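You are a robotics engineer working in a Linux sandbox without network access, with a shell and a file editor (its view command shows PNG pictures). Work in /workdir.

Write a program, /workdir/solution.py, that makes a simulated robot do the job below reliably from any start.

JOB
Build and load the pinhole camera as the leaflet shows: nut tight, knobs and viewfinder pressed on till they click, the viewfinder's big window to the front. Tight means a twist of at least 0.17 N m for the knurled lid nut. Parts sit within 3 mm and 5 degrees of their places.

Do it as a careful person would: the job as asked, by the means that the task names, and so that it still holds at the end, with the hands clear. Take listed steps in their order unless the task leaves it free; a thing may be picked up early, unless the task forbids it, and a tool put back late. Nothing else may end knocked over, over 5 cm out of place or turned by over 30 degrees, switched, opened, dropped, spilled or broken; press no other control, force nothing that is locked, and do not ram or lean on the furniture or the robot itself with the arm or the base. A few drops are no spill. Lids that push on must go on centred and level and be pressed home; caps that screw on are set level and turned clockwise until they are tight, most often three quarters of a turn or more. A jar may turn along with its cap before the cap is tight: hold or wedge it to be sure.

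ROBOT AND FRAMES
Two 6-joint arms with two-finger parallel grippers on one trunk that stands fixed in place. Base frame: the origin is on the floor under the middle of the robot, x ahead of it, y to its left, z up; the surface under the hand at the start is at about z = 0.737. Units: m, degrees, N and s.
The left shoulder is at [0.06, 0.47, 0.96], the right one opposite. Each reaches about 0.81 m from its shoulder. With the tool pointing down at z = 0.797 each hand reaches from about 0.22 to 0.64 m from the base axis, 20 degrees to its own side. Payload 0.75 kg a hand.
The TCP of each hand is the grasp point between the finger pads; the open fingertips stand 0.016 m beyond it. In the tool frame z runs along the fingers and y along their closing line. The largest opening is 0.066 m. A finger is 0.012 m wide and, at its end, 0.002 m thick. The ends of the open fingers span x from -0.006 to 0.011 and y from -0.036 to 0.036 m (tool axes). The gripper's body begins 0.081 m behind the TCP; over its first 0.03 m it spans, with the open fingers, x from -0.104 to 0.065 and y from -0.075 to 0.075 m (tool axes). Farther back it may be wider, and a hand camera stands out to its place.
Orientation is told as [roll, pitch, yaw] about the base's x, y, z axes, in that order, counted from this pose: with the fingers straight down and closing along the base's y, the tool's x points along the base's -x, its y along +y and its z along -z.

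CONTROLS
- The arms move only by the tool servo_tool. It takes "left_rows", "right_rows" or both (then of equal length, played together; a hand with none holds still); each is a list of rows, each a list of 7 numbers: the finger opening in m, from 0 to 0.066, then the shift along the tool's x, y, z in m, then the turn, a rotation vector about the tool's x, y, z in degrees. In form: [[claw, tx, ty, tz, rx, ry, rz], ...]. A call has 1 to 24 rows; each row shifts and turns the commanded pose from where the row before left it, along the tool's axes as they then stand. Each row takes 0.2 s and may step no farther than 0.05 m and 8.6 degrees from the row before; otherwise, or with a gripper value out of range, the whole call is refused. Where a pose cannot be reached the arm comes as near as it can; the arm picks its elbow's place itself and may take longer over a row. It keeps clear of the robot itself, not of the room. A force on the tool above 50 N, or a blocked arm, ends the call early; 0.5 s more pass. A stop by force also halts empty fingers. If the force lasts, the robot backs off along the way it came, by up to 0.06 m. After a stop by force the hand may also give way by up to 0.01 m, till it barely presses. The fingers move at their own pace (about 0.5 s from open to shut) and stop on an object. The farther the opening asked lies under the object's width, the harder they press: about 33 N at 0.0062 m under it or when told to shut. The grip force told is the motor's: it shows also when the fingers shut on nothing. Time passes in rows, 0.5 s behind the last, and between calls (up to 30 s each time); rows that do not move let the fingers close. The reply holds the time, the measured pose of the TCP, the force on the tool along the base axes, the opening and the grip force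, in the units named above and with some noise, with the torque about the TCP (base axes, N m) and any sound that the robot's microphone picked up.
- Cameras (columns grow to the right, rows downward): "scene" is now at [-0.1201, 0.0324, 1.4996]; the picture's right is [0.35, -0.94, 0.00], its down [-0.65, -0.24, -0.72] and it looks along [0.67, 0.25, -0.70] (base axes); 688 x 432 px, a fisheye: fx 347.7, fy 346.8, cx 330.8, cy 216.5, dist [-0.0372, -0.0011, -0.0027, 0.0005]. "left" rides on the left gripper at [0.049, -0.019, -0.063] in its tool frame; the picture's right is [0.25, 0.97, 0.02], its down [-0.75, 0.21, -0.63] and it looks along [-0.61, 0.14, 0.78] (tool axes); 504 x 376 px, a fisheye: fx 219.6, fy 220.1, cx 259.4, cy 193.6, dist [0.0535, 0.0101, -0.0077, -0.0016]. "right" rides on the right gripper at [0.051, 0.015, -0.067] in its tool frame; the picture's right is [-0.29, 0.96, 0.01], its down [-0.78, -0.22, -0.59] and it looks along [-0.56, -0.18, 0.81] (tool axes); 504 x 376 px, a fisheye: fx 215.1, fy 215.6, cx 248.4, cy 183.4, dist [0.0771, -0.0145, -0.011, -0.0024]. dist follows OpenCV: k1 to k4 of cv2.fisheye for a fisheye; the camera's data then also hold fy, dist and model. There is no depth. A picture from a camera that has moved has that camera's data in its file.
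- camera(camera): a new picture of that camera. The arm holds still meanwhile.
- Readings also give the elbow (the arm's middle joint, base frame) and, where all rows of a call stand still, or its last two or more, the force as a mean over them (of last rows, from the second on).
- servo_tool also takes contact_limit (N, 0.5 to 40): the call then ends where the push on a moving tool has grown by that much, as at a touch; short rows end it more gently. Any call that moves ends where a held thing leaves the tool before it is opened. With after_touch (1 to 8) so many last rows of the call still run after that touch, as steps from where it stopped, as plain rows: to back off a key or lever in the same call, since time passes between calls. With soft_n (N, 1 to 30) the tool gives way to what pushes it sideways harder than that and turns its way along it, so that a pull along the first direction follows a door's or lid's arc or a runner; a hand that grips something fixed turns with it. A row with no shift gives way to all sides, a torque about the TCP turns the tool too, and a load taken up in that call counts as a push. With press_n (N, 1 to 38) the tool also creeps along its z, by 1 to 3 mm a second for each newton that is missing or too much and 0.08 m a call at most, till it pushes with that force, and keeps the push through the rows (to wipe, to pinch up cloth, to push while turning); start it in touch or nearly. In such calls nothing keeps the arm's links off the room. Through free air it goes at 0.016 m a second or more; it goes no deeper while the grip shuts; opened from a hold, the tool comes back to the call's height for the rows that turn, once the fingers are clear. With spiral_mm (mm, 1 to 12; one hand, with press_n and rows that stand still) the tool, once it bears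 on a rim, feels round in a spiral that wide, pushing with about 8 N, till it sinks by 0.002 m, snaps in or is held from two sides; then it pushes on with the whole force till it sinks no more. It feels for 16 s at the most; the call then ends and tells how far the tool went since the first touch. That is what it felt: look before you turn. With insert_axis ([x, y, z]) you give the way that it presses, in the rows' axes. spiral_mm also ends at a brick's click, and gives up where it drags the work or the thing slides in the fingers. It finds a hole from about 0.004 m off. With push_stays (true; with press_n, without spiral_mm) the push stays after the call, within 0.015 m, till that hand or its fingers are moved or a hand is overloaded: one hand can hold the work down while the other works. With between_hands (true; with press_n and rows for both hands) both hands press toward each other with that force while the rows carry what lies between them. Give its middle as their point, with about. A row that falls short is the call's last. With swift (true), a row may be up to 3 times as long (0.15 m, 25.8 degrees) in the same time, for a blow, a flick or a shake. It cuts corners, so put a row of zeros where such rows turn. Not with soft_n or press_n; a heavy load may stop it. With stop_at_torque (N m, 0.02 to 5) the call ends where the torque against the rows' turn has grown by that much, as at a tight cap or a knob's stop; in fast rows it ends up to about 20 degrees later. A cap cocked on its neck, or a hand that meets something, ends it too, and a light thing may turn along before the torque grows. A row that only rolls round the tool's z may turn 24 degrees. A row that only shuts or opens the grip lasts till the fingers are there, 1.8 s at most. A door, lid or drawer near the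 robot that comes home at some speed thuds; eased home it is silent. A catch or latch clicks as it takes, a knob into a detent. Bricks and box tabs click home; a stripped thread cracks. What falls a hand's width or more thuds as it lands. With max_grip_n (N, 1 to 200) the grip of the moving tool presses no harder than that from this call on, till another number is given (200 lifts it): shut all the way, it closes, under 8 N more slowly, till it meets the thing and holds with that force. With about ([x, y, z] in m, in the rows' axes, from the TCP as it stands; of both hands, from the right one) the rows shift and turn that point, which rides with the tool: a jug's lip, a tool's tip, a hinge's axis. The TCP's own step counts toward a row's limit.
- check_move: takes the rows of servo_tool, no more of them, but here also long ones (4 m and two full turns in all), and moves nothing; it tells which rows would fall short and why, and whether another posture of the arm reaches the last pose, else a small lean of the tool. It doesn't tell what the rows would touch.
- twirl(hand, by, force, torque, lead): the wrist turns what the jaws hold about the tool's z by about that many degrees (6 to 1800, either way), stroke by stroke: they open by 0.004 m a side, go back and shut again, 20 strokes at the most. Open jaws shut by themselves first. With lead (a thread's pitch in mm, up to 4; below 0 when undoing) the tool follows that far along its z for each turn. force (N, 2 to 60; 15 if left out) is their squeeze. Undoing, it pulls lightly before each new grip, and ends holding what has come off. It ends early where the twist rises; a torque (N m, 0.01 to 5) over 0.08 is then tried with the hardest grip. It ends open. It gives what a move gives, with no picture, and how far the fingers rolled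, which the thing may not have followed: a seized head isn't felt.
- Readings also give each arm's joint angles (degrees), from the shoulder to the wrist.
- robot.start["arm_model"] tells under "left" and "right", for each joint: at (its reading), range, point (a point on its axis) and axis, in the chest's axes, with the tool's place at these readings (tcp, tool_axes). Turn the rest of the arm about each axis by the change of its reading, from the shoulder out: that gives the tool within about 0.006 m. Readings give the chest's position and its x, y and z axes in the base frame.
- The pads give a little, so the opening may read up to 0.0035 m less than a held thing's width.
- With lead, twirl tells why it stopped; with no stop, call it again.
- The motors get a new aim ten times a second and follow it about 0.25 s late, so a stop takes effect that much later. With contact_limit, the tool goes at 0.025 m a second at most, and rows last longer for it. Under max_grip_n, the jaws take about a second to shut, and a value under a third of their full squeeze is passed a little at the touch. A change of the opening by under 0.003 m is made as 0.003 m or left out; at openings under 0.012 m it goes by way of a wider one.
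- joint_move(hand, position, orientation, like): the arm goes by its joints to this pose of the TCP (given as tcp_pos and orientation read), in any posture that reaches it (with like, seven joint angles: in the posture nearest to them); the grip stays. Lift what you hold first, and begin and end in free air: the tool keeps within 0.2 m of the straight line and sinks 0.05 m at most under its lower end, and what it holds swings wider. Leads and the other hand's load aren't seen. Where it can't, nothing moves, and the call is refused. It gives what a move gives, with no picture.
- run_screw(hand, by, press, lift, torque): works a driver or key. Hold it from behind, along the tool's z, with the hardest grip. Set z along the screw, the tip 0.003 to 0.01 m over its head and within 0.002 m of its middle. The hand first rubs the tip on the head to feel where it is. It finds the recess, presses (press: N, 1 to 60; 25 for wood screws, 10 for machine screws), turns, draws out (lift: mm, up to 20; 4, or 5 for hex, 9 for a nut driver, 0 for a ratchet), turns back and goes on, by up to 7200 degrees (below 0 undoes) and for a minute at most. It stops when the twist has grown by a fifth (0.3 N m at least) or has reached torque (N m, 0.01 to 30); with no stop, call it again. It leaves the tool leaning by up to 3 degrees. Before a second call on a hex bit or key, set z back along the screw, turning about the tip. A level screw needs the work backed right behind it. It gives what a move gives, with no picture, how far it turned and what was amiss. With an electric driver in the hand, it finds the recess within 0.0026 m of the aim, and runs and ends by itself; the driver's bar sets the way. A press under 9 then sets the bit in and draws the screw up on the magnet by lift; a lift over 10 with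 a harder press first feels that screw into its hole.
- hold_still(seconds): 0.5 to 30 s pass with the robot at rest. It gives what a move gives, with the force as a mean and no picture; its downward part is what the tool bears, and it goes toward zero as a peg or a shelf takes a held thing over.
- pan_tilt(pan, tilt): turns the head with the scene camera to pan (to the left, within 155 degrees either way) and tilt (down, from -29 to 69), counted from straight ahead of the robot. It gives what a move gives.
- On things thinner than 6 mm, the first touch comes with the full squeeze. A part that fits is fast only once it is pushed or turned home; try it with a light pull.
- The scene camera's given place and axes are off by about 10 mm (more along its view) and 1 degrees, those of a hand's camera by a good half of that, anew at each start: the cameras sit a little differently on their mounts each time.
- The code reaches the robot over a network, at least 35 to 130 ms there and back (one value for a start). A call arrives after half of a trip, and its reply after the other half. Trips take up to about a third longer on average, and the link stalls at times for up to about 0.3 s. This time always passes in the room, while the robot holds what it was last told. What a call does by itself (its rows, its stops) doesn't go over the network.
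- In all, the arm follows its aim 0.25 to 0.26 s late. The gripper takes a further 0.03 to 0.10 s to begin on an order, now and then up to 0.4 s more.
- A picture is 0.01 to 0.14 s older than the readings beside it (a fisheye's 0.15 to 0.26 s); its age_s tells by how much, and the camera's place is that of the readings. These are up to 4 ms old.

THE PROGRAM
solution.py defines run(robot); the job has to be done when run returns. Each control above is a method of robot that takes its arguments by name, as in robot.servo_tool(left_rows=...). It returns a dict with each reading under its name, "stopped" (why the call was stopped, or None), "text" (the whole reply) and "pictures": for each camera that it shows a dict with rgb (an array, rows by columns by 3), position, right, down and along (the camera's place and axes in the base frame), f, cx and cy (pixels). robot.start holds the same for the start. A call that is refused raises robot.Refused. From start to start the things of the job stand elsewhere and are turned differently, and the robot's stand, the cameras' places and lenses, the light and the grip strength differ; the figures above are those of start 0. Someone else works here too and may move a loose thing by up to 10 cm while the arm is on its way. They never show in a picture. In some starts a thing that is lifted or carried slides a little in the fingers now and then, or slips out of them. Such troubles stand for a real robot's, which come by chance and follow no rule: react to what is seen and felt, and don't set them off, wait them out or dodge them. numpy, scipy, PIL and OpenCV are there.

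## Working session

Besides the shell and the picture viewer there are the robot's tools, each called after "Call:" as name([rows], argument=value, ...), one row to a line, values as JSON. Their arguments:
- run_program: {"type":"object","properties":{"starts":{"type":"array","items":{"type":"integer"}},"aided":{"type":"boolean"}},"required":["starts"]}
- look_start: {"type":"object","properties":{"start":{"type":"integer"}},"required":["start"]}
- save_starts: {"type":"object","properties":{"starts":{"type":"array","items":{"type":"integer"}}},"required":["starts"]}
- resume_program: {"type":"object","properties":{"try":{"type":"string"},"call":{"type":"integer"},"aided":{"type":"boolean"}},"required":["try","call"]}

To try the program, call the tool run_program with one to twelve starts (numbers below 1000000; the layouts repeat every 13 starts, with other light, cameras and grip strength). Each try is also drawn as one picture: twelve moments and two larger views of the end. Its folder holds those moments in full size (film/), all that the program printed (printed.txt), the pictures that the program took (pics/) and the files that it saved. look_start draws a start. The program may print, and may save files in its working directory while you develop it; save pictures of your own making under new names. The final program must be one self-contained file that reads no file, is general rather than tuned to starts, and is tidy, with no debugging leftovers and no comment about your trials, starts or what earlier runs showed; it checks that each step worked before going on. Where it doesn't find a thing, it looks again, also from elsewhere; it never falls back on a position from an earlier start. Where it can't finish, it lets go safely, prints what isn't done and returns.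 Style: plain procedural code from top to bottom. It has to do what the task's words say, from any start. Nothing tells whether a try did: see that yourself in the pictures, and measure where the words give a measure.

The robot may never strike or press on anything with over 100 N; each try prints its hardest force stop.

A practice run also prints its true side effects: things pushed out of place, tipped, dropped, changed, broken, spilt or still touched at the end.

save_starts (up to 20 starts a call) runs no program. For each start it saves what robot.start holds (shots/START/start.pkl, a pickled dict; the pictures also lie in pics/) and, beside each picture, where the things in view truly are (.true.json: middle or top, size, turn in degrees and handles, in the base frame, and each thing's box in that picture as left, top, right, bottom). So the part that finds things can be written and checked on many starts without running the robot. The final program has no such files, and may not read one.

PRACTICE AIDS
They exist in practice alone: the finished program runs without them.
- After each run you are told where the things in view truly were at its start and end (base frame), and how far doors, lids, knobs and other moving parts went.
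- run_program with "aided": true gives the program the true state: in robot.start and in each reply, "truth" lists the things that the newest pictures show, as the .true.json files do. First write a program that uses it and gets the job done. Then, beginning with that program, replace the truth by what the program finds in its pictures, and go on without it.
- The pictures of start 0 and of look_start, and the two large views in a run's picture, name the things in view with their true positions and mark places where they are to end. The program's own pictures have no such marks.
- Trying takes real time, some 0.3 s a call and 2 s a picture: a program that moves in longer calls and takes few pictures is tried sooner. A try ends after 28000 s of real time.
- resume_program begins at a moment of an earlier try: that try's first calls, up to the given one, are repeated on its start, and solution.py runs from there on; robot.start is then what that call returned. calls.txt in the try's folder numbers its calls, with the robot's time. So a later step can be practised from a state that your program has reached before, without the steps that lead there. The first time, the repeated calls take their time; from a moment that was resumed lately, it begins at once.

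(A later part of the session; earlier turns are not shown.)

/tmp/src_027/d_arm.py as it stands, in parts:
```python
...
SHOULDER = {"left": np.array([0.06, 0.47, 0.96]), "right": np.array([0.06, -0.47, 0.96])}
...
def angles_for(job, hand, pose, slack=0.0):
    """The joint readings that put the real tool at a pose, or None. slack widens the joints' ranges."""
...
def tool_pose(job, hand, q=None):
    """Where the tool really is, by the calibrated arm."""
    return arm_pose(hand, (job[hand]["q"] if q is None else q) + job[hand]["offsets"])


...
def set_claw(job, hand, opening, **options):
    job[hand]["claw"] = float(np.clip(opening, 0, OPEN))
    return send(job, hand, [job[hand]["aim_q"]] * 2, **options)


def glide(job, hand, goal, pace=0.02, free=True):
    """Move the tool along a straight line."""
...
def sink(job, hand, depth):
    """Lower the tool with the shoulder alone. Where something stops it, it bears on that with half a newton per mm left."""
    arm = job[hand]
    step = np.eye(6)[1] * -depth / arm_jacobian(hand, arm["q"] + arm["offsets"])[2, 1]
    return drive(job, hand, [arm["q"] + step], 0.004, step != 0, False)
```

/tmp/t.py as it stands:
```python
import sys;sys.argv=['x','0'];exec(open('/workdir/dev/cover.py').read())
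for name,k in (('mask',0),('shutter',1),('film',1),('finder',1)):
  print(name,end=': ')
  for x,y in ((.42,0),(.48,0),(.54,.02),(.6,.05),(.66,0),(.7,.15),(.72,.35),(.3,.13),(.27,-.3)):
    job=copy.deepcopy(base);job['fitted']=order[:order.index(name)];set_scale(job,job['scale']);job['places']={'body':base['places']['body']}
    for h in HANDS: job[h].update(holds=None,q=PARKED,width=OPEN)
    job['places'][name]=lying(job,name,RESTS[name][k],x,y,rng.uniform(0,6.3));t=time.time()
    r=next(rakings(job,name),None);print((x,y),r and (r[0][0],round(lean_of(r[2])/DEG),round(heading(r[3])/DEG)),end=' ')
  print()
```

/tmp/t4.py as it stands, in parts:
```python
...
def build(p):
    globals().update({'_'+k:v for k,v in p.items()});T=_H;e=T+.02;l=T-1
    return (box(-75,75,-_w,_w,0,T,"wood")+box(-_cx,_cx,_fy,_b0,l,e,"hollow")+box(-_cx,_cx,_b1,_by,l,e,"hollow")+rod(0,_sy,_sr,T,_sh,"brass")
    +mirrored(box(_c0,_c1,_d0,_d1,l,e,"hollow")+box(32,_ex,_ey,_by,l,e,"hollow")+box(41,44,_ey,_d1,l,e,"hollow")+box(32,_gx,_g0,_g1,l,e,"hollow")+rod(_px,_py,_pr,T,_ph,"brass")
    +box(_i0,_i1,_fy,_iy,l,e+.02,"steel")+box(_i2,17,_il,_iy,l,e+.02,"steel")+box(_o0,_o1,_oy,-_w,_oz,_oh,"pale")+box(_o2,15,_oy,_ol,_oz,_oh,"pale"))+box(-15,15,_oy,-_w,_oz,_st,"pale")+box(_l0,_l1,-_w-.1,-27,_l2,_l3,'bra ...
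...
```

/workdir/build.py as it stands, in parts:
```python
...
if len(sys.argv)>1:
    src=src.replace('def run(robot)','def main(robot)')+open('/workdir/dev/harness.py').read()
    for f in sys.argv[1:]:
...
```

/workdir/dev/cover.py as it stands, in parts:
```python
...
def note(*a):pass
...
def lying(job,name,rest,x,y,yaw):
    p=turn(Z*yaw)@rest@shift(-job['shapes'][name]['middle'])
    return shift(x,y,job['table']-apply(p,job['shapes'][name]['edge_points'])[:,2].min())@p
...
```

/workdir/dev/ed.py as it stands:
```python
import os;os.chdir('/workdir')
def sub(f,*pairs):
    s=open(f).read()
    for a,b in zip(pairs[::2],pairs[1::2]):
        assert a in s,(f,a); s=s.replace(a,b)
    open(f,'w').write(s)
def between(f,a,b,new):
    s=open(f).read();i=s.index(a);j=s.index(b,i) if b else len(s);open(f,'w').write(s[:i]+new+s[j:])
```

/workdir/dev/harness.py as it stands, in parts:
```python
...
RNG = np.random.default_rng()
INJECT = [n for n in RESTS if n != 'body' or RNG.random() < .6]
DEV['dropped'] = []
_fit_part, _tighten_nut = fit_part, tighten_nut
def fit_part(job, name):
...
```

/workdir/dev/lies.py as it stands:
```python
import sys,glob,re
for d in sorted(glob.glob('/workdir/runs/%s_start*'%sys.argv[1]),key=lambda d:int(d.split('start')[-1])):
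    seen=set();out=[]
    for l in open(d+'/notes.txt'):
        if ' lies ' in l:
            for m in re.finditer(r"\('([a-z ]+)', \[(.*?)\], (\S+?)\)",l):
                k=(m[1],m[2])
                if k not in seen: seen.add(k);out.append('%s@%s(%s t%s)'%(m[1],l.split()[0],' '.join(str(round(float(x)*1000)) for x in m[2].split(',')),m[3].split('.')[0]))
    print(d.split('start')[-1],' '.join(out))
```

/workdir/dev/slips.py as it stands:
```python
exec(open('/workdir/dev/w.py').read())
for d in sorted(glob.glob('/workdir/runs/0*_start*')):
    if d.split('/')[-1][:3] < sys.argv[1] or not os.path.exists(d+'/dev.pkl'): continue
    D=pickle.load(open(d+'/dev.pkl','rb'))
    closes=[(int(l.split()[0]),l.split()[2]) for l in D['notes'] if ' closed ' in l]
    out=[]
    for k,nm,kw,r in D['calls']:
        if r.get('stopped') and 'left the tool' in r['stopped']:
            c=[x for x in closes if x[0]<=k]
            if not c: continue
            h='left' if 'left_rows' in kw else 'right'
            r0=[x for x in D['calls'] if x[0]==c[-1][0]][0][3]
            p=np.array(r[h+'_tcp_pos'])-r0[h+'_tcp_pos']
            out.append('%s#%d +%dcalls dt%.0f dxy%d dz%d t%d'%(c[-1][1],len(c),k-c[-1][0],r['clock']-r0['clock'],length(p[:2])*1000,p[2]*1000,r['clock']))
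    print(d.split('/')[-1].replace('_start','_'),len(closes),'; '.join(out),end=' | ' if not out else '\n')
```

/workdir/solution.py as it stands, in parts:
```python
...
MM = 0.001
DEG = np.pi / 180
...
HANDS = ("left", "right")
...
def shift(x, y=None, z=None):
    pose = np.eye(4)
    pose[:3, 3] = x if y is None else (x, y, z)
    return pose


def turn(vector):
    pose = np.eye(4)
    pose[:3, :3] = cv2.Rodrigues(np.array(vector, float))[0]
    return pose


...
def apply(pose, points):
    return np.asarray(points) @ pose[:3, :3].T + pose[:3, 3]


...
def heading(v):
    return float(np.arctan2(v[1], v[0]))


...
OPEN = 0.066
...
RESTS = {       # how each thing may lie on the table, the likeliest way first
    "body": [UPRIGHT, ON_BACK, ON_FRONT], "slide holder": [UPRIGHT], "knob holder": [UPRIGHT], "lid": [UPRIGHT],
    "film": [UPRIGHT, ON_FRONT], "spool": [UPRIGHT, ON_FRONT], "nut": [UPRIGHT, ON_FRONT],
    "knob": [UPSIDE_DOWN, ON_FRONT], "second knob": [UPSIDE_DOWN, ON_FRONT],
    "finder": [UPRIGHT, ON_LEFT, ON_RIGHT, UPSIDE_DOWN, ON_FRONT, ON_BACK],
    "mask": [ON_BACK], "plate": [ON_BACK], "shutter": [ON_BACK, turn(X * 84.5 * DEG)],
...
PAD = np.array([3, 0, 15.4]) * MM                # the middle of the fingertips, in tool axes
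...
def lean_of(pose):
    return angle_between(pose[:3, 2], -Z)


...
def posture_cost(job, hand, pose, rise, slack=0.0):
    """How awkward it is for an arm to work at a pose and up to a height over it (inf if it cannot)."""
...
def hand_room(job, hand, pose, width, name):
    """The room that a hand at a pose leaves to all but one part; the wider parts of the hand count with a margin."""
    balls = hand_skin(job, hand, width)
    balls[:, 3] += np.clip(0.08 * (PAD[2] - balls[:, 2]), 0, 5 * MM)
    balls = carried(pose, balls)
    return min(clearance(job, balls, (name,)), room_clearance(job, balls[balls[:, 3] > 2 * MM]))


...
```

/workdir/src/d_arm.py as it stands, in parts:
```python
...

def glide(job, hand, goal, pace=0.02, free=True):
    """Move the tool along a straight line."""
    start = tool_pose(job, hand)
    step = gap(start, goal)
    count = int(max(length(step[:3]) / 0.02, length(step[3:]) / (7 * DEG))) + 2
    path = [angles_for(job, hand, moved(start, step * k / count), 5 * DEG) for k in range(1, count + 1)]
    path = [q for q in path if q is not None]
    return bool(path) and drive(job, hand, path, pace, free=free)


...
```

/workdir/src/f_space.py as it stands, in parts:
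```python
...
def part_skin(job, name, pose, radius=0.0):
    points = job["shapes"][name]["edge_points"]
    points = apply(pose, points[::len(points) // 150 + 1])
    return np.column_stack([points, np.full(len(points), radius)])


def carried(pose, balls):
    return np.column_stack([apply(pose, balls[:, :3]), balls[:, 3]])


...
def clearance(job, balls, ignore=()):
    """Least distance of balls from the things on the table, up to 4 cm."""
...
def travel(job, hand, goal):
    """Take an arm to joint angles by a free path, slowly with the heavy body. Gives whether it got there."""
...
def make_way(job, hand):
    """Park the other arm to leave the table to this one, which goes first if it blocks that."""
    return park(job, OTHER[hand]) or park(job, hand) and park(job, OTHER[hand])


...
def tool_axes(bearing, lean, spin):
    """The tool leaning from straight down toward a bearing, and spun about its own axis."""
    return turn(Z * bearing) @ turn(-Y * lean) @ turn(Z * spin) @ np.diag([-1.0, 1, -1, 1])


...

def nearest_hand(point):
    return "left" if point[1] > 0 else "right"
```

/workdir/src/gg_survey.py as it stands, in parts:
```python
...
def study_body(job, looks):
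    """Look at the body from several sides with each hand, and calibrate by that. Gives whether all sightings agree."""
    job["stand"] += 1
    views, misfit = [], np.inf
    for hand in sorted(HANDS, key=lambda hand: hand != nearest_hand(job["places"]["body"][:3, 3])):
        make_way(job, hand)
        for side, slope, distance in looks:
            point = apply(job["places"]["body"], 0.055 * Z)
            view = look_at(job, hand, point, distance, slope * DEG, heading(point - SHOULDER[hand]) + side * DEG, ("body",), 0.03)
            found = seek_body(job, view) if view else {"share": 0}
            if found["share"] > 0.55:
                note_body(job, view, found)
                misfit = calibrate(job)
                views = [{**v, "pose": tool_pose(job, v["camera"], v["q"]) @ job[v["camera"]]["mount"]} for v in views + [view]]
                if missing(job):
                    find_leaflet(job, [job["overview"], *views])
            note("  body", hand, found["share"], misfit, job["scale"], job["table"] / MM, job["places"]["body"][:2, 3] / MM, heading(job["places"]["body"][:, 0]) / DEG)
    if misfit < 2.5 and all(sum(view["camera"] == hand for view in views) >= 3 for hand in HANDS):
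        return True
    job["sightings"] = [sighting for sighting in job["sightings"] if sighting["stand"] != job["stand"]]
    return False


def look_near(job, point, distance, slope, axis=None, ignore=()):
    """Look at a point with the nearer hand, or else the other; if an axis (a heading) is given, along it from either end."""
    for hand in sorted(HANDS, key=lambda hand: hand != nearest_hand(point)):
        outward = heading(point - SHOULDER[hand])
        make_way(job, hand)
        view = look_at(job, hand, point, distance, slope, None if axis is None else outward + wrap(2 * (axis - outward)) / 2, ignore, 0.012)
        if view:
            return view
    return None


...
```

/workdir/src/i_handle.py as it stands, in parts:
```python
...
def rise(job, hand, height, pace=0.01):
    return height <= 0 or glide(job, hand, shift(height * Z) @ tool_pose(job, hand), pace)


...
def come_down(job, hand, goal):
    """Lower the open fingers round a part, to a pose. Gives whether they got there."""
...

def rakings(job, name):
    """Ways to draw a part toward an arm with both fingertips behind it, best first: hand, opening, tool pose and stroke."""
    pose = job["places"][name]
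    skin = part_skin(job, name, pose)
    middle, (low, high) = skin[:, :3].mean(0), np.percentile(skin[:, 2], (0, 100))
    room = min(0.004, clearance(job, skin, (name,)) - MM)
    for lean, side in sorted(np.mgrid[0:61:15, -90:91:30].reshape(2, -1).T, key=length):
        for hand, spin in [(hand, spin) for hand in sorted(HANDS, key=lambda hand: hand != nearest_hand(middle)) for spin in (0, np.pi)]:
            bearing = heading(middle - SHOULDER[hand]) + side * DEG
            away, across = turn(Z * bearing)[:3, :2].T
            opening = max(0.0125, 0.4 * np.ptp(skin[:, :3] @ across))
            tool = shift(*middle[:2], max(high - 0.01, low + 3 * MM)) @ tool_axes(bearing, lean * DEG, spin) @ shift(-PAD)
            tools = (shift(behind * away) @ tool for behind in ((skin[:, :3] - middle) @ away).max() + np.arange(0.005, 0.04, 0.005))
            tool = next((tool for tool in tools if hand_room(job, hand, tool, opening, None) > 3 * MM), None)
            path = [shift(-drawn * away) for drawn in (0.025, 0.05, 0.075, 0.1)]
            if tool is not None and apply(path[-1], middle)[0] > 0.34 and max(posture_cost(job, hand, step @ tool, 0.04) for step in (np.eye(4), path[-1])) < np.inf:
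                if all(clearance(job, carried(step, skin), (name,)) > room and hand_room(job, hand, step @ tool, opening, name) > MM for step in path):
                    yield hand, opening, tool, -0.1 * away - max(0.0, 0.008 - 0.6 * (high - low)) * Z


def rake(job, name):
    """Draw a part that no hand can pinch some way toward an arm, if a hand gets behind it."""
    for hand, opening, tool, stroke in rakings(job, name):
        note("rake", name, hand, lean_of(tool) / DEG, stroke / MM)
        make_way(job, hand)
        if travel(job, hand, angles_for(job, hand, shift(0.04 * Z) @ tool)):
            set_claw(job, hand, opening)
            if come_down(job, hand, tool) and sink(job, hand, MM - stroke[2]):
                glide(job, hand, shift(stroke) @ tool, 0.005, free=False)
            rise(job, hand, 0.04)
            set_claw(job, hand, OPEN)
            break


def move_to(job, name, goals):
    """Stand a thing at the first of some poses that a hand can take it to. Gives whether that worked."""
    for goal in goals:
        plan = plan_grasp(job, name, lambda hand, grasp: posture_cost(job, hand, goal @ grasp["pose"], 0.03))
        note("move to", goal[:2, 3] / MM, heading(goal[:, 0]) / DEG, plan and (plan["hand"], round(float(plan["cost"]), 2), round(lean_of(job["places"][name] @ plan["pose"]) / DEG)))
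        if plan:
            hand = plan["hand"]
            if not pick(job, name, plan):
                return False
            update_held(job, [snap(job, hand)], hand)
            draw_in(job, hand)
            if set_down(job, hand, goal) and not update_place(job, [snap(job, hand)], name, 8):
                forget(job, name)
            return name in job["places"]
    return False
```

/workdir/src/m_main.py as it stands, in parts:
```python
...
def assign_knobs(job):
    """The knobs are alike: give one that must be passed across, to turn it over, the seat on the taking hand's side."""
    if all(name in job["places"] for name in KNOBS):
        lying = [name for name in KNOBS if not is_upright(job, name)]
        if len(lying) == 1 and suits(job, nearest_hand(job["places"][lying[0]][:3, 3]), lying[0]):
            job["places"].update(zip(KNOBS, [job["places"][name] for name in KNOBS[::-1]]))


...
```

```bash
cd /workdir && python3 - <<'EOF'
exec(open('/workdir/dev/ed.py').read())
between('src/i_handle.py','def rakings','def move_to','''def rakings(job, name):
    """Ways to draw a part toward an arm, with the shut fingers on it if it is flat, else behind it: hand, tool pose and stroke."""
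    skin = part_skin(job, name, job["places"][name])
    middle, top = apply(job["places"][name], job["shapes"][name]["middle"]), np.percentile(skin[:, 2], 75)
    flat, room = np.ptp(skin[:, 2]) < 0.016, min(4 * MM, clearance(job, skin, (name,)) - MM)
    for lean, side in sorted(np.mgrid[0:53:7.5, -90:91:30].reshape(2, -1).T, key=length):
        for hand, spin in [(hand, spin) for hand in nearest_first(middle) for spin in (0, 180, 90, -90)]:
            bearing = heading(middle - SHOULDER[hand]) + side * DEG
            away = turn(Z * bearing)[:3, 0]
            over = shift(*middle[:2], top + (6 if flat else -8) * MM) @ tool_axes(bearing, lean * DEG, spin * DEG) @ shift(-PAD)
            tools = (shift(behind * away) @ over for behind in np.arange(0, 0.08, 0.005))
            tool = next((tool for tool in tools if hand_room(job, hand, tool, 0, None) > 2 * MM), None)
            path = [shift(-drawn * away) for drawn in (0, 0.03, 0.06, 0.09)]
            if tool is not None and apply(path[-1], middle)[0] > 0.3 and all(
                    posture_cost(job, hand, step @ tool, 0.04) < np.inf and hand_room(job, hand, step @ tool, 0, name) > MM
                    and clearance(job, carried(step, skin), (name,)) > room for step in path):
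                yield hand, tool, -0.09 * away - 0.014 * flat * Z


def rake(job, name):
    """Draw a part that no hand can pinch some way toward an arm, if one reaches it."""
    for _, (hand, tool, stroke) in zip(range(3), rakings(job, name)):
        note("rake", name, hand, lean_of(tool) / DEG, stroke / MM)
        if make_way(job, hand) and travel(job, hand, angles_for(job, hand, shift(0.04 * Z) @ tool)):
            set_claw(job, hand, 0)
            if come_down(job, hand, tool) and sink(job, hand, MM - stroke[2]):
                glide(job, hand, shift(stroke) @ tool, 0.005, free=False, start=shift(stroke[2] * Z) @ tool)
            rise(job, hand, 0.04)
            set_claw(job, hand, OPEN)
            break


''')
sub('src/d_arm.py','''def glide(job, hand, goal, pace=0.02, free=True):
    """Move the tool along a straight line."""
    start = tool_pose(job, hand)
''','''def glide(job, hand, goal, pace=0.02, free=True, start=None):
    """Move the tool along a straight line, from where it is unless another start is given."""
    start = tool_pose(job, hand) if start is None else start
''')
sub('src/f_space.py','''def nearest_hand(point):
    return "left" if point[1] > 0 else "right"
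''','''def nearest_first(point):
    """The hands, the one on a point's side first."""
    return HANDS if point[1] > 0 else HANDS[::-1]
''')
sub('src/gg_survey.py','sorted(HANDS, key=lambda hand: hand != nearest_hand(job["places"]["body"][:3, 3]))','nearest_first(job["places"]["body"][:3, 3])','sorted(HANDS, key=lambda hand: hand != nearest_hand(point))','nearest_first(point)')
sub('src/m_main.py','nearest_hand(job["places"][lying[0]][:3, 3])','nearest_first(job["places"][lying[0]][:3, 3])[0]')
sub('dev/cover.py','r[3]*','r[2]*')
sub('/tmp/t.py','lean_of(r[2])','lean_of(r[1])','heading(r[3])','heading(r[2])')
EOF
grep -n nearest_hand src/*; python3 /tmp/t.py | tr -d "',"; cat > dev/lint.py <<'EOF'
import ast,builtins,sys
s=open('/workdir/solution.py').read();t=ast.parse(s)
top={n.name for n in t.body if isinstance(n,(ast.FunctionDef,ast.ClassDef))}|{x.id for n in t.body if not isinstance(n,ast.FunctionDef) for x in ast.walk(n) if isinstance(x,ast.Name) and isinstance(x.ctx,ast.Store)}|{(a.asname or a.name) for n in t.body if isinstance(n,(ast.Import,ast.ImportFrom)) for a in n.names}
used=set()
for n in t.body:
    st={x.id for x in ast.walk(n) if isinstance(x,ast.Name) and isinstance(x.ctx,ast.Store)};loc=st|{x.arg for x in ast.walk(n) if isinstance(x,ast.arg)}|{x.name for x in ast.walk(n) if isinstance(x,(ast.FunctionDef,ast.ExceptHandler))}
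    ld={x.id for x in ast.walk(n) if isinstance(x,ast.Name) and isinstance(x.ctx,ast.Load)};used|=ld
    bad=ld-loc-top-set(dir(builtins))
    if bad:print('undefined',getattr(n,'name',n.lineno),bad)
    if isinstance(n,ast.FunctionDef) and len(sys.argv)>1:
        un=(st|{a.arg for a in n.args.args})-ld-{'_'}
        if un:print('unused local',n.name,un)
print('unused',top-used,'| long lines',sum(len(l)>150 for l in s.split('\n')),'| lines',s.count('\n'))
EOF
python3 build.py dev; python3 dev/lint.py
```

```text
mask: (0.42 0) (l 0 97) (0.48 0) (r 15 -132) (0.54 0.02) (l 23 137) (0.6 0.05) (l 30 142) (0.66 0) None (0.7 0.15) None (0.72 0.35) (l 23 170) (0.3 0.13) (l 8 65) (0.27 -0.3) (r 0 -51) 
shutter: (0.42 0) (l 0 97) (0.48 0) (r 15 -132) (0.54 0.02) (l 23 137) (0.6 0.05) (l 30 142) (0.66 0) None (0.7 0.15) None (0.72 0.35) (l 23 170) (0.3 0.13) (l 0 65) (0.27 -0.3) (r 0 -51) 
film: (0.42 0) (l 8 97) (0.48 0) (l 23 132) (0.54 0.02) None (0.6 0.05) None (0.66 0) None (0.7 0.15) None (0.72 0.35) (l 38 170) (0.3 0.13) None (0.27 -0.3) None 
finder: (0.42 0) (l 8 97) (0.48 0) (l 23 132) (0.54 0.02) (l 38 137) (0.6 0.05) None (0.66 0) None (0.7 0.15) None (0.72 0.35) None (0.3 0.13) None (0.27 -0.3) (r 8 -51) 
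2626 lines
unused {'true_pose', 'run'} | long lines 8 | lines 2626
```

```bash
cd /workdir && cat build.py; python3 - <<'EOF'
exec(open('/workdir/dev/ed.py').read())
sub('dev/harness.py',"INJECT = [n for n in RESTS if n != 'body' or RNG.random() < .6]","INJECT = []")
open('dev/inject.py','w').write("\nINJECT = [n for n in RESTS if n != 'body' or RNG.random() < .6]\n")
EOF
python3 build.py dev; grep -n "^INJECT" solution.py
```

```text
import sys,glob
src=''.join(open(f).read().rstrip('\n')+'\n\n\n' for f in sorted(glob.glob('/workdir/src/*.py')))
if len(sys.argv)>1:
    src=src.replace('def run(robot)','def main(robot)')+open('/workdir/dev/harness.py').read()
    for f in sys.argv[1:]:
        if f!='dev': src+=open(f).read()
else:
    import re
    src='\n'.join(l for l in src.split('\n') if not re.match(r'\s*note\(',l)).rstrip('\n')+'\n'
compile(src,'solution.py','exec')
open('/workdir/solution.py','w').write(src);print(src.count('\n'),'lines')
2626 lines
2564:INJECT = []
```

Call:
run_program(starts=[39,40,41,42,43,44,45,46,47,48,50,51], aided=true)

```text
start 39: the program ran to its end; ended at 2096 s after 1088 calls; force stops 0; side effects: none; picture: runs/028_start39/film.png
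truly, at the start (base frame, m): pinhole camera body middle [0.385, 0.053, 0.786], turned 62.0 degrees; film roll middle [0.633, 0.232, 0.77], turned 52.0 degrees; empty spool middle [0.454, 0.02, 0.77], turned 8.0 degrees; frame mask middle [0.57, 0.325, 0.775], turned 119.0 degrees; pinhole plate middle [0.53, 0.303, 0.775], turned -61.0 degrees; shutter slide middle [0.485, 0.278, 0.778], turned -63.0 degrees; camera lid middle [0.697, -0.274, 0.745], turned -51.0 degrees; winding knob middle [0.642, -0.125, 0.752], turned -47.0 degrees; winding knob middle [0.52, -0.341, 0.752], turned -73.0 degrees; viewfinder middle [0.562, 0.194, 0.748], turned -72.0 degrees
truly, at the end (base frame, m): pinhole camera body middle [0.336, -0.017, 0.786], turned -74.0 degrees; shutter slide middle [0.307, -0.025, 0.795], turned -74.0 degrees; camera lid middle [0.34, -0.016, 0.821], turned -74.0 degrees; knurled lid nut middle [0.338, -0.016, 0.829], turned -108.0 degrees; winding knob middle [0.33, 0.043, 0.822], turned 108.0 degrees; winding knob middle [0.362, -0.071, 0.822], turned -88.0 degrees; viewfinder middle [0.332, 0.014, 0.834], turned -74.0 degrees
The camera is built and loaded.

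start 40: the program ran to its end; ended at 1849 s after 974 calls; force stops 0; side effects: none; picture: runs/028_start40/film.png
truly, at the start (base frame, m): pinhole camera body middle [0.374, 0.069, 0.785], turned -111.0 degrees; film roll middle [0.61, 0.034, 0.771], turned -104.0 degrees; empty spool middle [0.424, -0.004, 0.771], turned 93.0 degrees; frame mask middle [0.632, 0.28, 0.776], turned 83.0 degrees; pinhole plate middle [0.586, 0.286, 0.776], turned -97.0 degrees; shutter slide middle [0.542, 0.292, 0.778], turned -99.0 degrees; camera lid middle [0.652, -0.403, 0.747], turned -11.0 degrees; knurled lid nut middle [0.498, -0.026, 0.746], turned 40.0 degrees; winding knob middle [0.577, -0.236, 0.758], turned 46.0 degrees; winding knob middle [0.569, -0.28, 0.758], turned 76.0 degrees; viewfinder middle [0.578, 0.203, 0.75], turned -105.0 degrees; knob holder middle [0.573, -0.258, 0.749], turned -100.0 degrees
truly, at the end (base frame, m): pinhole camera body middle [0.323, 0.0, 0.785], turned -75.0 degrees; shutter slide middle [0.295, -0.008, 0.794], turned -75.0 degrees; camera lid middle [0.327, 0.0, 0.819], turned -75.0 degrees; knurled lid nut middle [0.325, 0.0, 0.826], turned -107.0 degrees; winding knob middle [0.347, -0.052, 0.82], turned 71.0 degrees; winding knob middle [0.318, 0.056, 0.82], turned 55.0 degrees; viewfinder middle [0.319, 0.028, 0.83], turned -75.0 degrees
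The camera is built and loaded.

start 41: the program ran to its end; ended at 2285 s after 1133 calls; force stops 0; side effects: none; picture: runs/028_start41/film.png
truly, at the start (base frame, m): pinhole camera body middle [0.434, -0.195, 0.797], turned -56.0 degrees; film roll middle [0.557, 0.422, 0.782], turned -116.0 degrees; empty spool middle [0.488, 0.138, 0.782], turned 10.0 degrees; frame mask middle [0.472, 0.257, 0.787], turned 89.0 degrees; pinhole plate middle [0.424, 0.257, 0.787], turned -91.0 degrees; shutter slide middle [0.376, 0.258, 0.789], turned -91.0 degrees; camera lid middle [0.661, -0.184, 0.756], turned -74.0 degrees; knurled lid nut middle [0.581, -0.075, 0.755], turned -113.0 degrees; winding knob middle [0.401, -0.042, 0.764], turned 165.0 degrees; winding knob middle [0.563, -0.215, 0.768], turned -94.0 degrees; viewfinder middle [0.554, 0.18, 0.76], turned 40.0 degrees; knob holder middle [0.557, -0.192, 0.758], turned -75.0 degrees; slide holder middle [0.426, 0.257, 0.757], turned -91.0 degrees
truly, at the end (base frame, m): pinhole camera body middle [0.322, 0.007, 0.797], turned -75.0 degrees; shutter slide middle [0.293, -0.001, 0.806], turned -75.0 degrees; camera lid middle [0.326, 0.007, 0.833], turned -75.0 degrees; knurled lid nut middle [0.324, 0.007, 0.84], turned -93.0 degrees; winding knob middle [0.317, 0.067, 0.834], turned -33.0 degrees; winding knob middle [0.347, -0.048, 0.834], turned -60.0 degrees; viewfinder middle [0.318, 0.037, 0.845], turned -76.0 degrees
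The camera is built and loaded.

start 42: the program ran to its end; ended at 1665 s after 707 calls; force stops 0; side effects: none; picture: runs/028_start42/film.png
truly, at the start (base frame, m): pinhole camera body middle [0.583, 0.104, 0.795], turned 177.0 degrees; film roll middle [0.395, -0.006, 0.78], turned 176.0 degrees; empty spool middle [0.568, -0.056, 0.78], turned 156.0 degrees; frame mask middle [0.445, 0.289, 0.785], turned 93.0 degrees; pinhole plate middle [0.4, 0.286, 0.785], turned -87.0 degrees; shutter slide middle [0.354, 0.283, 0.787], turned -87.0 degrees; camera lid middle [0.381, -0.195, 0.756], turned -69.0 degrees; knurled lid nut middle [0.544, -0.017, 0.755], turned 89.0 degrees; winding knob middle [0.55, -0.219, 0.763], turned -129.0 degrees; winding knob middle [0.642, -0.202, 0.767], turned 179.0 degrees; viewfinder middle [0.523, 0.192, 0.76], turned -165.0 degrees; slide holder middle [0.401, 0.286, 0.757], turned -87.0 degrees; knob holder middle [0.627, -0.185, 0.758], turned -48.0 degrees
truly, at the end (base frame, m): pinhole camera body middle [0.321, 0.004, 0.795], turned -75.0 degrees; film roll middle [0.317, 0.06, 0.786], turned -5.0 degrees; empty spool middle [0.346, -0.047, 0.786], turned -144.0 degrees; frame mask middle [0.334, 0.008, 0.787], turned 105.0 degrees; shutter slide middle [0.292, -0.004, 0.804], turned -75.0 degrees; camera lid middle [0.381, -0.195, 0.756], turned -69.0 degrees; knurled lid nut middle [0.544, -0.017, 0.755], turned 89.0 degrees; winding knob middle [0.55, -0.219, 0.763], turned -129.0 degrees; winding knob middle [0.642, -0.202, 0.767], turned 179.0 degrees; viewfinder middle [0.523, 0.192, 0.76], turned -165.0 degrees; knob holder middle [0.627, -0.185, 0.758], turned -48.0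 degrees; slide holder middle [0.4, 0.287, 0.757], turned -87.0 degrees

start 43: the program ran to its end; ended at 2321 s after 1151 calls; force stops 0; side effects: none; picture: runs/028_start43/film.png
truly, at the start (base frame, m): pinhole camera body middle [0.552, 0.106, 0.792], turned -47.0 degrees; film roll middle [0.471, -0.213, 0.776], turned -53.0 degrees; empty spool middle [0.405, -0.029, 0.776], turned -118.0 degrees; frame mask middle [0.605, 0.432, 0.782], turned 113.0 degrees; pinhole plate middle [0.563, 0.414, 0.782], turned -67.0 degrees; shutter slide middle [0.523, 0.398, 0.784], turned 113.0 degrees; camera lid middle [0.329, 0.08, 0.751], turned -117.0 degrees; knurled lid nut middle [0.579, -0.029, 0.75], turned -20.0 degrees; winding knob middle [0.496, -0.148, 0.758], turned -142.0 degrees; winding knob middle [0.444, -0.16, 0.763], turned -132.0 degrees; viewfinder middle [0.459, 0.237, 0.755], turned 22.0 degrees; knob holder middle [0.442, -0.137, 0.753], turned -85.0 degrees
truly, at the end (base frame, m): pinhole camera body middle [0.317, -0.001, 0.792], turned -76.0 degrees; shutter slide middle [0.287, -0.008, 0.801], turned -76.0 degrees; camera lid middle [0.321, 0.001, 0.828], turned -76.0 degrees; knurled lid nut middle [0.319, 0.0, 0.835], turned -33.0 degrees; winding knob middle [0.313, 0.06, 0.829], turned -161.0 degrees; winding knob middle [0.342, -0.056, 0.829], turned -108.0 degrees; viewfinder middle [0.313, 0.031, 0.84], turned -76.0 degrees
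The camera is built and loaded.

start 44: the program ran to its end; ended at 1430 s after 645 calls; force stops 0; side effects: none; picture: runs/028_start44/film.png
truly, at the start (base frame, m): pinhole camera body middle [0.56, 0.028, 0.785], turned -1.0 degrees; film roll middle [0.657, 0.125, 0.771], turned 71.0 degrees; empty spool middle [0.416, 0.113, 0.771], turned -15.0 degrees; frame mask middle [0.571, 0.314, 0.776], turned -120.0 degrees; pinhole plate middle [0.536, 0.335, 0.776], turned -120.0 degrees; shutter slide middle [0.5, 0.356, 0.778], turned 60.0 degrees; camera lid middle [0.6, -0.241, 0.748], turned -105.0 degrees; knurled lid nut middle [0.548, -0.058, 0.747], turned 126.0 degrees; winding knob middle [0.468, -0.189, 0.758], turned 21.0 degrees; winding knob middle [0.485, -0.228, 0.758], turned -78.0 degrees; viewfinder middle [0.542, 0.123, 0.751], turned 15.0 degrees; knob holder middle [0.477, -0.208, 0.75], turned -67.0 degrees; slide holder middle [0.535, 0.336, 0.749], turned -120.0 degrees
truly, at the end (base frame, m): pinhole camera body middle [0.316, -0.012, 0.787], turned -67.0 degrees; shutter slide middle [0.29, -0.023, 0.795], turned -67.0 degrees; camera lid middle [0.319, -0.011, 0.819], turned -67.0 degrees; knurled lid nut middle [0.317, -0.012, 0.829], turned 33.0 degrees; winding knob middle [0.468, -0.189, 0.758], turned 21.0 degrees; winding knob middle [0.485, -0.228, 0.758], turned -78.0 degrees; viewfinder middle [0.542, 0.123, 0.751], turned 15.0 degrees
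Not done: tighten the nut, fit the knob, fit the second knob, fit the finder.

start 45: the program ran to its end; ended at 1922 s after 1108 calls; force stops 0; side effects: none; picture: runs/028_start45/film.png
truly, at the start (base frame, m): pinhole camera body middle [0.499, 0.166, 0.788], turned 109.0 degrees; film roll middle [0.732, 0.355, 0.773], turned -72.0 degrees; empty spool middle [0.722, -0.263, 0.773], turned -102.0 degrees; frame mask middle [0.5, 0.384, 0.778], turned 120.0 degrees; pinhole plate middle [0.461, 0.361, 0.778], turned -60.0 degrees; shutter slide middle [0.417, 0.336, 0.78], turned -60.0 degrees; camera lid middle [0.632, 0.118, 0.748], turned 114.0 degrees; knurled lid nut middle [0.463, -0.053, 0.747], turned 46.0 degrees; winding knob middle [0.538, -0.191, 0.759], turned 62.0 degrees; winding knob middle [0.561, -0.232, 0.759], turned 1.0 degrees; viewfinder middle [0.624, 0.285, 0.752], turned 36.0 degrees; knob holder middle [0.549, -0.212, 0.75], turned -61.0 degrees; slide holder middle [0.46, 0.361, 0.749], turned -60.0 degrees
truly, at the end (base frame, m): pinhole camera body middle [0.319, -0.002, 0.788], turned -74.0 degrees; film roll middle [0.315, 0.059, 0.779], turned 126.0 degrees; shutter slide middle [0.29, -0.01, 0.797], turned -74.0 degrees; camera lid middle [0.323, -0.001, 0.824], turned -74.0 degrees; knurled lid nut middle [0.321, -0.001, 0.833], turned 40.0 degrees; winding knob middle [0.538, -0.191, 0.759], turned 62.0 degrees; winding knob middle [0.561, -0.232, 0.759], turned 1.0 degrees; viewfinder middle [0.624, 0.285, 0.752], turned 36.0 degrees; slide holder middle [0.46, 0.36, 0.749], turned -59.0 degrees
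Not done: tighten the nut, fit the knob, fit the second knob, fit the finder.

start 46: the program ran to its end; ended at 2022 s after 1007 calls; force stops 0; side effects: none; picture: runs/028_start46/film.png
truly, at the start (base frame, m): pinhole camera body middle [0.572, 0.003, 0.791], turned -166.0 degrees; film roll middle [0.487, -0.278, 0.775], turned 73.0 degrees; empty spool middle [0.665, 0.129, 0.775], turned -80.0 degrees; frame mask middle [0.546, 0.324, 0.781], turned 91.0 degrees; pinhole plate middle [0.498, 0.323, 0.781], turned -89.0 degrees; shutter slide middle [0.449, 0.322, 0.783], turned -89.0 degrees; camera lid middle [0.384, -0.082, 0.75], turned -163.0 degrees; knurled lid nut middle [0.56, -0.112, 0.749], turned -178.0 degrees; winding knob middle [0.55, -0.193, 0.762], turned 73.0 degrees; winding knob middle [0.561, -0.239, 0.762], turned 167.0 degrees; viewfinder middle [0.483, 0.234, 0.754], turned 164.0 degrees; knob holder middle [0.556, -0.216, 0.752], turned -76.0 degrees; slide holder middle [0.499, 0.323, 0.751], turned -89.0 degrees
truly, at the end (base frame, m): pinhole camera body middle [0.32, -0.002, 0.791], turned -75.0 degrees; shutter slide middle [0.289, -0.01, 0.8], turned -75.0 degrees; camera lid middle [0.323, 0.0, 0.827], turned -75.0 degrees; knurled lid nut middle [0.321, -0.001, 0.834], turned -153.0 degrees; winding knob middle [0.314, 0.059, 0.828], turned -152.0 degrees; winding knob middle [0.345, -0.056, 0.828], turned -161.0 degrees; viewfinder middle [0.315, 0.029, 0.839], turned -75.0 degrees
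The camera is built and loaded.

start 47: the program ran to its end; ended at 2289 s after 1207 calls; force stops 0; side effects: none; picture: runs/028_start47/film.png
truly, at the start (base frame, m): pinhole camera body middle [0.595, 0.1, 0.776], turned -89.0 degrees; film roll middle [0.563, 0.273, 0.762], turned 139.0 degrees; empty spool middle [0.529, 0.353, 0.762], turned -170.0 degrees; frame mask middle [0.474, 0.384, 0.767], turned 82.0 degrees; pinhole plate middle [0.429, 0.39, 0.767], turned -98.0 degrees; shutter slide middle [0.385, 0.396, 0.769], turned -98.0 degrees; camera lid middle [0.556, -0.261, 0.738], turned -21.0 degrees; knurled lid nut middle [0.455, 0.027, 0.737], turned -101.0 degrees; winding knob middle [0.594, -0.115, 0.745], turned 1.0 degrees; winding knob middle [0.401, -0.204, 0.749], turned -11.0 degrees; viewfinder middle [0.657, 0.236, 0.741], turned 150.0 degrees; knob holder middle [0.41, -0.184, 0.74], turned -114.0 degrees; slide holder middle [0.431, 0.39, 0.739], turned -98.0 degrees
truly, at the end (base frame, m): pinhole camera body middle [0.321, 0.002, 0.776], turned -72.0 degrees; shutter slide middle [0.294, -0.007, 0.785], turned -72.0 degrees; camera lid middle [0.325, 0.003, 0.81], turned -72.0 degrees; knurled lid nut middle [0.323, 0.002, 0.816], turned 50.0 degrees; winding knob middle [0.314, 0.058, 0.811], turned 62.0 degrees; winding knob middle [0.348, -0.048, 0.811], turned 15.0 degrees; viewfinder middle [0.316, 0.03, 0.821], turned -68.0 degrees; slide holder middle [0.428, 0.39, 0.739], turned -85.0 degrees
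The camera is built and loaded.

start 48: the program ran to its end; ended at 2069 s after 1211 calls; force stops 0; side effects: none; picture: runs/028_start48/film.png
truly, at the start (base frame, m): pinhole camera body middle [0.577, 0.067, 0.792], turned -20.0 degrees; film roll middle [0.645, 0.188, 0.777], turned -105.0 degrees; empty spool middle [0.568, -0.254, 0.777], turned -175.0 degrees; frame mask middle [0.614, 0.342, 0.782], turned 91.0 degrees; pinhole plate middle [0.572, 0.341, 0.782], turned -89.0 degrees; shutter slide middle [0.526, 0.341, 0.784], turned -89.0 degrees; camera lid middle [0.679, -0.237, 0.754], turned 113.0 degrees; knurled lid nut middle [0.528, -0.158, 0.753], turned -16.0 degrees; winding knob middle [0.448, -0.196, 0.765], turned 169.0 degrees; winding knob middle [0.436, -0.237, 0.765], turned 30.0 degrees; viewfinder middle [0.454, 0.042, 0.758], turned 73.0 degrees; knob holder middle [0.442, -0.217, 0.756], turned -107.0 degrees; slide holder middle [0.571, 0.341, 0.755], turned -89.0 degrees
truly, at the end (base frame, m): pinhole camera body middle [0.321, -0.01, 0.792], turned -71.0 degrees; film roll middle [0.312, 0.045, 0.783], turned -92.0 degrees; shutter slide middle [0.294, -0.019, 0.8], turned -71.0 degrees; camera lid middle [0.325, -0.009, 0.824], turned -71.0 degrees; knurled lid nut middle [0.322, -0.01, 0.832], turned 159.0 degrees; winding knob middle [0.448, -0.196, 0.765], turned 169.0 degrees; winding knob middle [0.436, -0.237, 0.765], turned 30.0 degrees; viewfinder middle [0.454, 0.042, 0.758], turned 73.0 degrees
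Not done: tighten the nut, fit the knob, fit the second knob, fit the finder.

start 50: the program ran to its end; ended at 1534 s after 670 calls; force stops 0; side effects: none; picture: runs/028_start50/film.png
truly, at the start (base frame, m): pinhole camera body middle [0.435, -0.299, 0.786], turned 92.0 degrees; film roll middle [0.381, 0.046, 0.771], turned -98.0 degrees; empty spool middle [0.517, -0.105, 0.771], turned -12.0 degrees; frame mask middle [0.559, 0.207, 0.776], turned 90.0 degrees; pinhole plate middle [0.513, 0.207, 0.776], turned -90.0 degrees; shutter slide middle [0.468, 0.207, 0.778], turned -92.0 degrees; camera lid middle [0.755, -0.321, 0.747], turned 21.0 degrees; knurled lid nut middle [0.664, -0.168, 0.746], turned -51.0 degrees; winding knob middle [0.531, -0.289, 0.754], turned -49.0 degrees; winding knob middle [0.509, -0.385, 0.758], turned 170.0 degrees; viewfinder middle [0.614, 0.104, 0.751], turned -10.0 degrees; knob holder middle [0.514, -0.364, 0.749], turned -102.0 degrees; slide holder middle [0.515, 0.207, 0.748], turned -90.0 degrees
truly, at the end (base frame, m): pinhole camera body middle [0.259, -0.006, 0.786], turned -75.0 degrees; shutter slide middle [0.232, -0.013, 0.795], turned -75.0 degrees; camera lid middle [0.264, -0.005, 0.82], turned -75.0 degrees; knurled lid nut middle [0.261, -0.005, 0.829], turned -140.0 degrees; winding knob middle [0.531, -0.289, 0.754], turned -49.0 degrees; winding knob middle [0.509, -0.385, 0.758], turned 170.0 degrees; viewfinder middle [0.614, 0.104, 0.751], turned -10.0 degrees
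Not done: tighten the nut, fit the knob, fit the second knob, fit the finder.

start 51: the program ran to its end; ended at 1383 s after 635 calls; force stops 0; side effects: pin nut is still touched; picture: runs/028_start51/film.png
truly, at the start (base frame, m): pinhole camera body middle [0.452, -0.083, 0.791], turned -7.0 degrees; film roll middle [0.625, -0.181, 0.776], turned 51.0 degrees; empty spool middle [0.557, 0.209, 0.776], turned 126.0 degrees; frame mask middle [0.454, 0.227, 0.781], turned 149.0 degrees; pinhole plate middle [0.431, 0.189, 0.781], turned -31.0 degrees; shutter slide middle [0.408, 0.151, 0.783], turned 149.0 degrees; camera lid middle [0.702, -0.287, 0.751], turned -67.0 degrees; knurled lid nut middle [0.636, -0.096, 0.75], turned -52.0 degrees; winding knob middle [0.568, -0.293, 0.763], turned 69.0 degrees; winding knob middle [0.602, -0.323, 0.763], turned -93.0 degrees; viewfinder middle [0.532, 0.096, 0.755], turned -166.0 degrees; slide holder middle [0.431, 0.188, 0.752], turned -31.0 degrees
truly, at the end (base frame, m): pinhole camera body middle [0.323, -0.009, 0.792], turned -70.0 degrees; shutter slide middle [0.295, -0.019, 0.8], turned -70.0 degrees; camera lid middle [0.326, -0.008, 0.826], turned -70.0 degrees; knurled lid nut middle [0.324, -0.008, 0.837], turned 143.0 degrees; viewfinder middle [0.532, 0.096, 0.755], turned -166.0 degrees; slide holder middle [0.429, 0.189, 0.752], turned -31.0 degrees
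```

```bash
cd /workdir; ./s 028; for r in 44 50; do echo "== $r"; a=$(grep "FITTED nut" runs/028_start$r/notes.txt | cut -d' ' -f1); ./n 028_$r $a 2000 'reach|place body 0.[6-9]' | head -40; done
```

```text
39: survey@88 move:to@88 fse MASK@204 fse PLATE@266 fse SHUTTER@351 fse FILM@417 fse SPOOL@479!![2, -2, 0] y68 t0 move:lid@479 fse LID@558 move:nut@558 fse NUT@628 ///// TIGHT:T,z0.59 fs meeting:0.69@884 see KNOB@958 fs meeting:0.641@979 se KNOB@1038 fse FINDER@1086 END@1088 | The camera is built and loaded
40: survey@80 move:to@80 fsee MASK@225 fse PLATE@273 fse SHUTTER@324 fse FILM@407 fse SPOOL@459 f forget:lid@464 survey@485 fs STRAINED:right@513 e LID@528 fse NUT@573 ///// TIGHT:T,z1.01 fse KNOB@862 fse KNOB@917 fse FINDER@973 END@974 | The camera is built and loaded
41: survey@126 move:second@126 move:to@145 fse MASK@245 fse PLATE@294 fse SHUTTER@360 fse FILM@425 fsese SPOOL@583 move:lid@583 fse LID@650 move:nut@650 fse NUT@710 ///// TIGHT:T,z fs meeting:0.697@978 se KNOB@1019 fse KNOB@1075 fse FINDER@1132 END@1133 | The camera is built and loaded
42: survey@80 move:film@80 move:to@101 fse MASK@213 fse PLATE@271 fse SHUTTER@336 fse FILM@397 fse forget:spool@480 survey@537[spool] survey@599[spool] survey@647[spool] survey@707[spool] END@707 | 
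43: survey@103[  ] move:lid@103 move:to@122 fse MASK@246 fse PLATE@305 fse SHUTTER@379 fse FILM@454 fse SPOOL@520 fsee LID@618 move:nut@618 fse NUT@694 ////// TIGHT:T,z0.68 fs meeting:0.563@981 se KNOB@1026 fsee KNOB@1104 fse FINDER@1150 END@1151 | The camera is built and loaded
44: survey@80 move:to@80 fsee MASK@229 fsee PLATE@315 fse SHUTTER@386 fse FILM@450!![-2, 0, -8] y-128 t2 fse SPOOL@512 fse LID@570 fse NUT@632 TIGHT:F,z3.63 TIGHT:F,z3.63 TIGHT:F,z3.63 END@645 | Not done: tighten the nut, fit
45: survey@83 move:to@83 fse MASK@190 fse PLATE@250 fse SHUTTER@313 fse FILM@370 fse SPOOL@443 move:lid@443 forget:lid@449 survey@469 fse LID@518 fse NUT@566 ////////////// TIGHT:F,z4.08 ////////////// TIGHT:F,z3.08 ////////////// TIGHT:F,z3.08 END@1108 | Not done: tighten the nut, fit
46: survey@86 move:lid@86 move:to@106 fsee MASK@257 fse PLATE@318 fse SHUTTER@370 fse FILM@422 fse SPOOL@475 fse LID@541 fse NUT@581 ///// TIGHT:T,z0.49 fsee KNOB@914 fse KNOB@962 fse FINDER@1006 END@1007 | The camera is built and loaded
47: survey@98 move:to@98 fse MASK@229 fse PLATE@294 fse SHUTTER@362 fse FILM@434 fse STRAINED:left@482 SPOOL@498 fse LID@553 fffse NUT@647 /////// TIGHT:T,z0.23 fs meeting:0.65@1028 se KNOB@1073 fse KNOB@1128 move:finder@1128 fse FINDER@1206!![1, 0, 0] y4 t0 END@1207 | The camera is built and loaded
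48: survey@92 move:to@92 fse MASK@204 fse PLATE@264 fse SHUTTER@330 fse FILM@418 fse SPOOL@471 move:lid@471 fse LID@545 fse NUT@592 ////////////// TIGHT:F,z2.48 ////////////// TIGHT:F,z1.48 ////////////// TIGHT:F,z1.48 END@1211 | Not done: tighten the nut, fit
50: survey@99 move:film@99 move:to@116 fse MASK@249 fse PLATE@298 fse SHUTTER@374 fse FILM@431 fse SPOOL@495!![-2, 2, 0] y113 t0 move:lid@495 506LEFT STRAINED:right@507 LOST:lid@507 survey@533 move:lid@533 fse LID@600 move:nut@600 fse NUT@657 TIGHT:F,z2.87 TIGHT:F,z2.87 TIGHT:F,z2.87 END@670 | Not done: tighten the nut, fit
51: survey@91 move:to@91 fse MASK@204 fse PLATE@258 fse SHUTTER@314 fse FILM@378 fse SPOOL@468 move:lid@468 fse LID@535 move:nut@535 fses STRAINED:right@612 STRAINED:right@613 s STRAINED:right@615 STRAINED:right@616 s STRAINED:right@618 STRAINED:right@619 s STRAINED:right@621 STRAINED:right@622 s STRAINED:right@624 STRAINED:right@625 s STRAINED:right@627 STRAINED:right@628 s STRAINED:right@630 STRAINED:right@631 s STRAINED:right@633 STRAINED:right@634 s END@635 | 
== 44
632 FITTED nut TRUE off [0.4 -0.5 3.6] yaw 100 tilt 2
636 TIGHT False TRUE off [0.4 -0.5 3.6] yaw 100 tilt 2
640 TIGHT False TRUE off [0.4 -0.5 3.6] yaw 100 tilt 2
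644 TIGHT False TRUE off [0.4 -0.5 3.6] yaw 100 tilt 2
645 cpu 84.7
== 50
657 FITTED nut TRUE off [-0.5 0.7 2.9] yaw -65 tilt 0
661 TIGHT False TRUE off [-0.5 0.7 2.9] yaw -65 tilt 0
665 TIGHT False TRUE off [-0.5 0.7 2.9] yaw -65 tilt 0
669 TIGHT False TRUE off [-0.5 0.7 2.9] yaw -65 tilt 0
670 cpu 125
```

```bash
cd /workdir && ./n 028_45 566 790 'reach|place body 0.[6-9]' | head -36; echo; ./n 028_48 592 720 'reach|place body 0.[6-9]' | head -18;  echo; ./n 028_47 647 1010 'reach|place body 0.[6-9]' | head -18; echo; ./n 028_51 575 616
```

```text
566 FITTED nut TRUE off [-0.5 0.6 4.1] yaw 138 tilt 0
578 steady 44 180 58.4
583 down -0.452 [0 0.2]
584 lid felt -0.233
607 nut grip 0.439 [0.2 0.5]
623 stroke 0.00294 105 [1 5 2 -5 6 4 9] 0.093 20.8
629 nut grip 0.925 [0.4 0.4]
637 stroke 0.00294 33 [0 0 2 0 7 5 3] 0.0716 22
644 nut grip -0.177 [0.3 -0.2]
650 stroke 0.00294 15 [0 0 0 0 -6 7 0] 0.0719 20.8
655 nut grip 0.436 [0.2 0.3]
658 stroke 0.00294 0 [0 0 0 0] 0 20.8
663 nut grip 0.439 [0 0.4]
666 stroke 0.00294 0 [0 0 0 0] 0 20.8
671 nut grip 0.442 [-0.1 0.6]
674 stroke 0.00294 0 [0 0 0 0] 0 20.8
679 nut grip 0.551 [-0.3 0.8]
682 stroke 0.00294 0 [0 0 0 0] 0 20.8
690 nut grip 1.15 [-0.1 0.3]
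693 stroke 0.00294 0 [0 0 0 0] 0 20.8
701 nut grip 0.248 [0.4 -0.2]
704 stroke 0.00294 0 [0 0 0 0] 0 21.2
709 nut grip 0.359 [0.4 -0.6]
712 stroke 0.00294 0 [0 0 0 0] 0 21.2
717 nut grip 0.349 [0.5 -0.6]
720 stroke 0.00294 0 [0 0 0 0] 0 21.2
725 nut grip 0.349 [0.5 -0.6]
728 stroke 0.00294 0 [0 0 0 0] 0 21.2
733 nut grip 0.349 [0.5 -0.6]
736 stroke 0.00294 0 [0 0 0 0] 0 21.2
741 nut grip 0.359 [0.5 -0.6]
744 stroke 0.00294 0 [0 0 0 0] 0 21.2
750 TIGHT False TRUE off [-0.7 -0.3 4.1] yaw -2 tilt 0
764 steady 44 180 58.4
772 down 0.967 [-0.7 0]
773 lid felt -0.512

592 FITTED nut TRUE off [-0.3 0.8 2.5] yaw -69 tilt 0
604 steady 44 180 54.1
619 down 0.451 [-0.2 0.8]
620 lid felt -1.43
638 nut grip -0.781 [-0.8 -0.5]
645 stroke 0.0223 24 [0 0 0 6 2 0 3] 0.0579 19
652 nut grip -0.147 [0.1 -0.8]
659 stroke 0.0223 24 [0 0 0 0 1 1 6] 0.0642 20.2
666 nut grip -0.0446 [0.2 0.3]
673 stroke 0.0223 24 [0 0 0 2 -1 4 -2] 0.0354 19
680 nut grip -0.697 [0.4 -0.4]
687 stroke 0.0223 24 [0 0 0 -1 4 5 -1] 0.0482 19.9
693 nut grip -0.704 [-0.1 0.5]
700 stroke 0.0223 24 [0 0 0 8 4 4 5] 0.0775 19.8
705 place body 0.592 618 [-0.1 -0.1 0] [0 0.1 0.2]
705 nut grip -0.926 [-0.8 -0.5]
713 stroke 0.0223 33 [0 0 1 -1 -1 5 3] 0.0471 20
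720 nut grip -0.918 [0.3 -0.7]

647 FITTED nut TRUE off [-0.4 0.7 4.2] yaw -46 tilt 0
662 steady 50 180 56.3
669 down -0.631 [0.4 -0.8]
670 lid felt 0.903
700 nut grip -0.347 [-1 -0.3]
740 stroke 0.043 321 [5 -3 0 1 1 -3 0] 0.085 19.4
750 nut grip -0.242 [0.5 -0.7]
790 stroke 0.043 321 [9 0 1 0 -4 -3 2] 0.0863 19.4
798 nut grip -0.654 [-0.5 0.4]
838 stroke 0.043 321 [6 1 -2 -2 5 6 6] 0.0754 19.4
845 nut grip -0.669 [-0.5 0.3]
887 stroke 0.043 321 [3 10 7 4 5 -3 8] 0.132 19.4
893 nut grip 0.327 [-0.6 0.6]
933 stroke 0.043 321 [1 -3 -4 5 2 2 -2] 0.0943 19.4
953 nut grip -2.75 [-1.2 -0.5]
962 nut grip 0.871 [0.2 0]
980 stroke 0.043 63 [25 18 34 20 39 28 30] 0.389 19.4
988 nut grip 0.544 [-0.6 -0.7]

577 sight 3 0.656 [-0.1 0.4 -0.1 -1.5 0.7 0]
590 hover 6.42 [0.7 -0.1 0 -0.2 0 0.1]
591 rub -3.02 [-0.3 -0.4 0.1] -2.32
598 sight 3 0.64 [-0.6 -0.5 -1.1 0.9 -0.7 0]
598 entered [-0.2 0.7 7 0.7 -0.2 -0.2] 11.3
601 rub 0.385 [-0.4 -1.2 0.2] -2.55
602 rub 0.387 [-0.5 -1.1 1.2] -2.39
603 rub 0.284 [-0.6 -1.1 -0.7] -2.85
604 rub 0.182 [-0.6 -1.1 -0.9] -2.73
605 rub 0.192 [-0.4 -0.8 0.6] -2.49
606 rub 0.19 [-0.3 -0.8 0.5] -2.5
607 rub 0.305 [0 -0.6 -0.5] -2.91
608 rub 0.31 [0 -0.6 -1.1] -3.26
609 rub 0.401 [0.2 -0.5 0.7] -3.15
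610 rub 0.399 [0.2 -0.5 0.5] -3.5
611 rub 0.398 [0.2 -0.4 0.8] -3.87
611 seat nut right True 0
612 STRAINED right [-0.1 7.9 4.5]
613 STRAINED right [0.4 7.4 2.3]
614 seat nut right True 0
615 STRAINED right [-0.3 7.8 4.4]
616 STRAINED right [0.4 7.2 -0.1]
```

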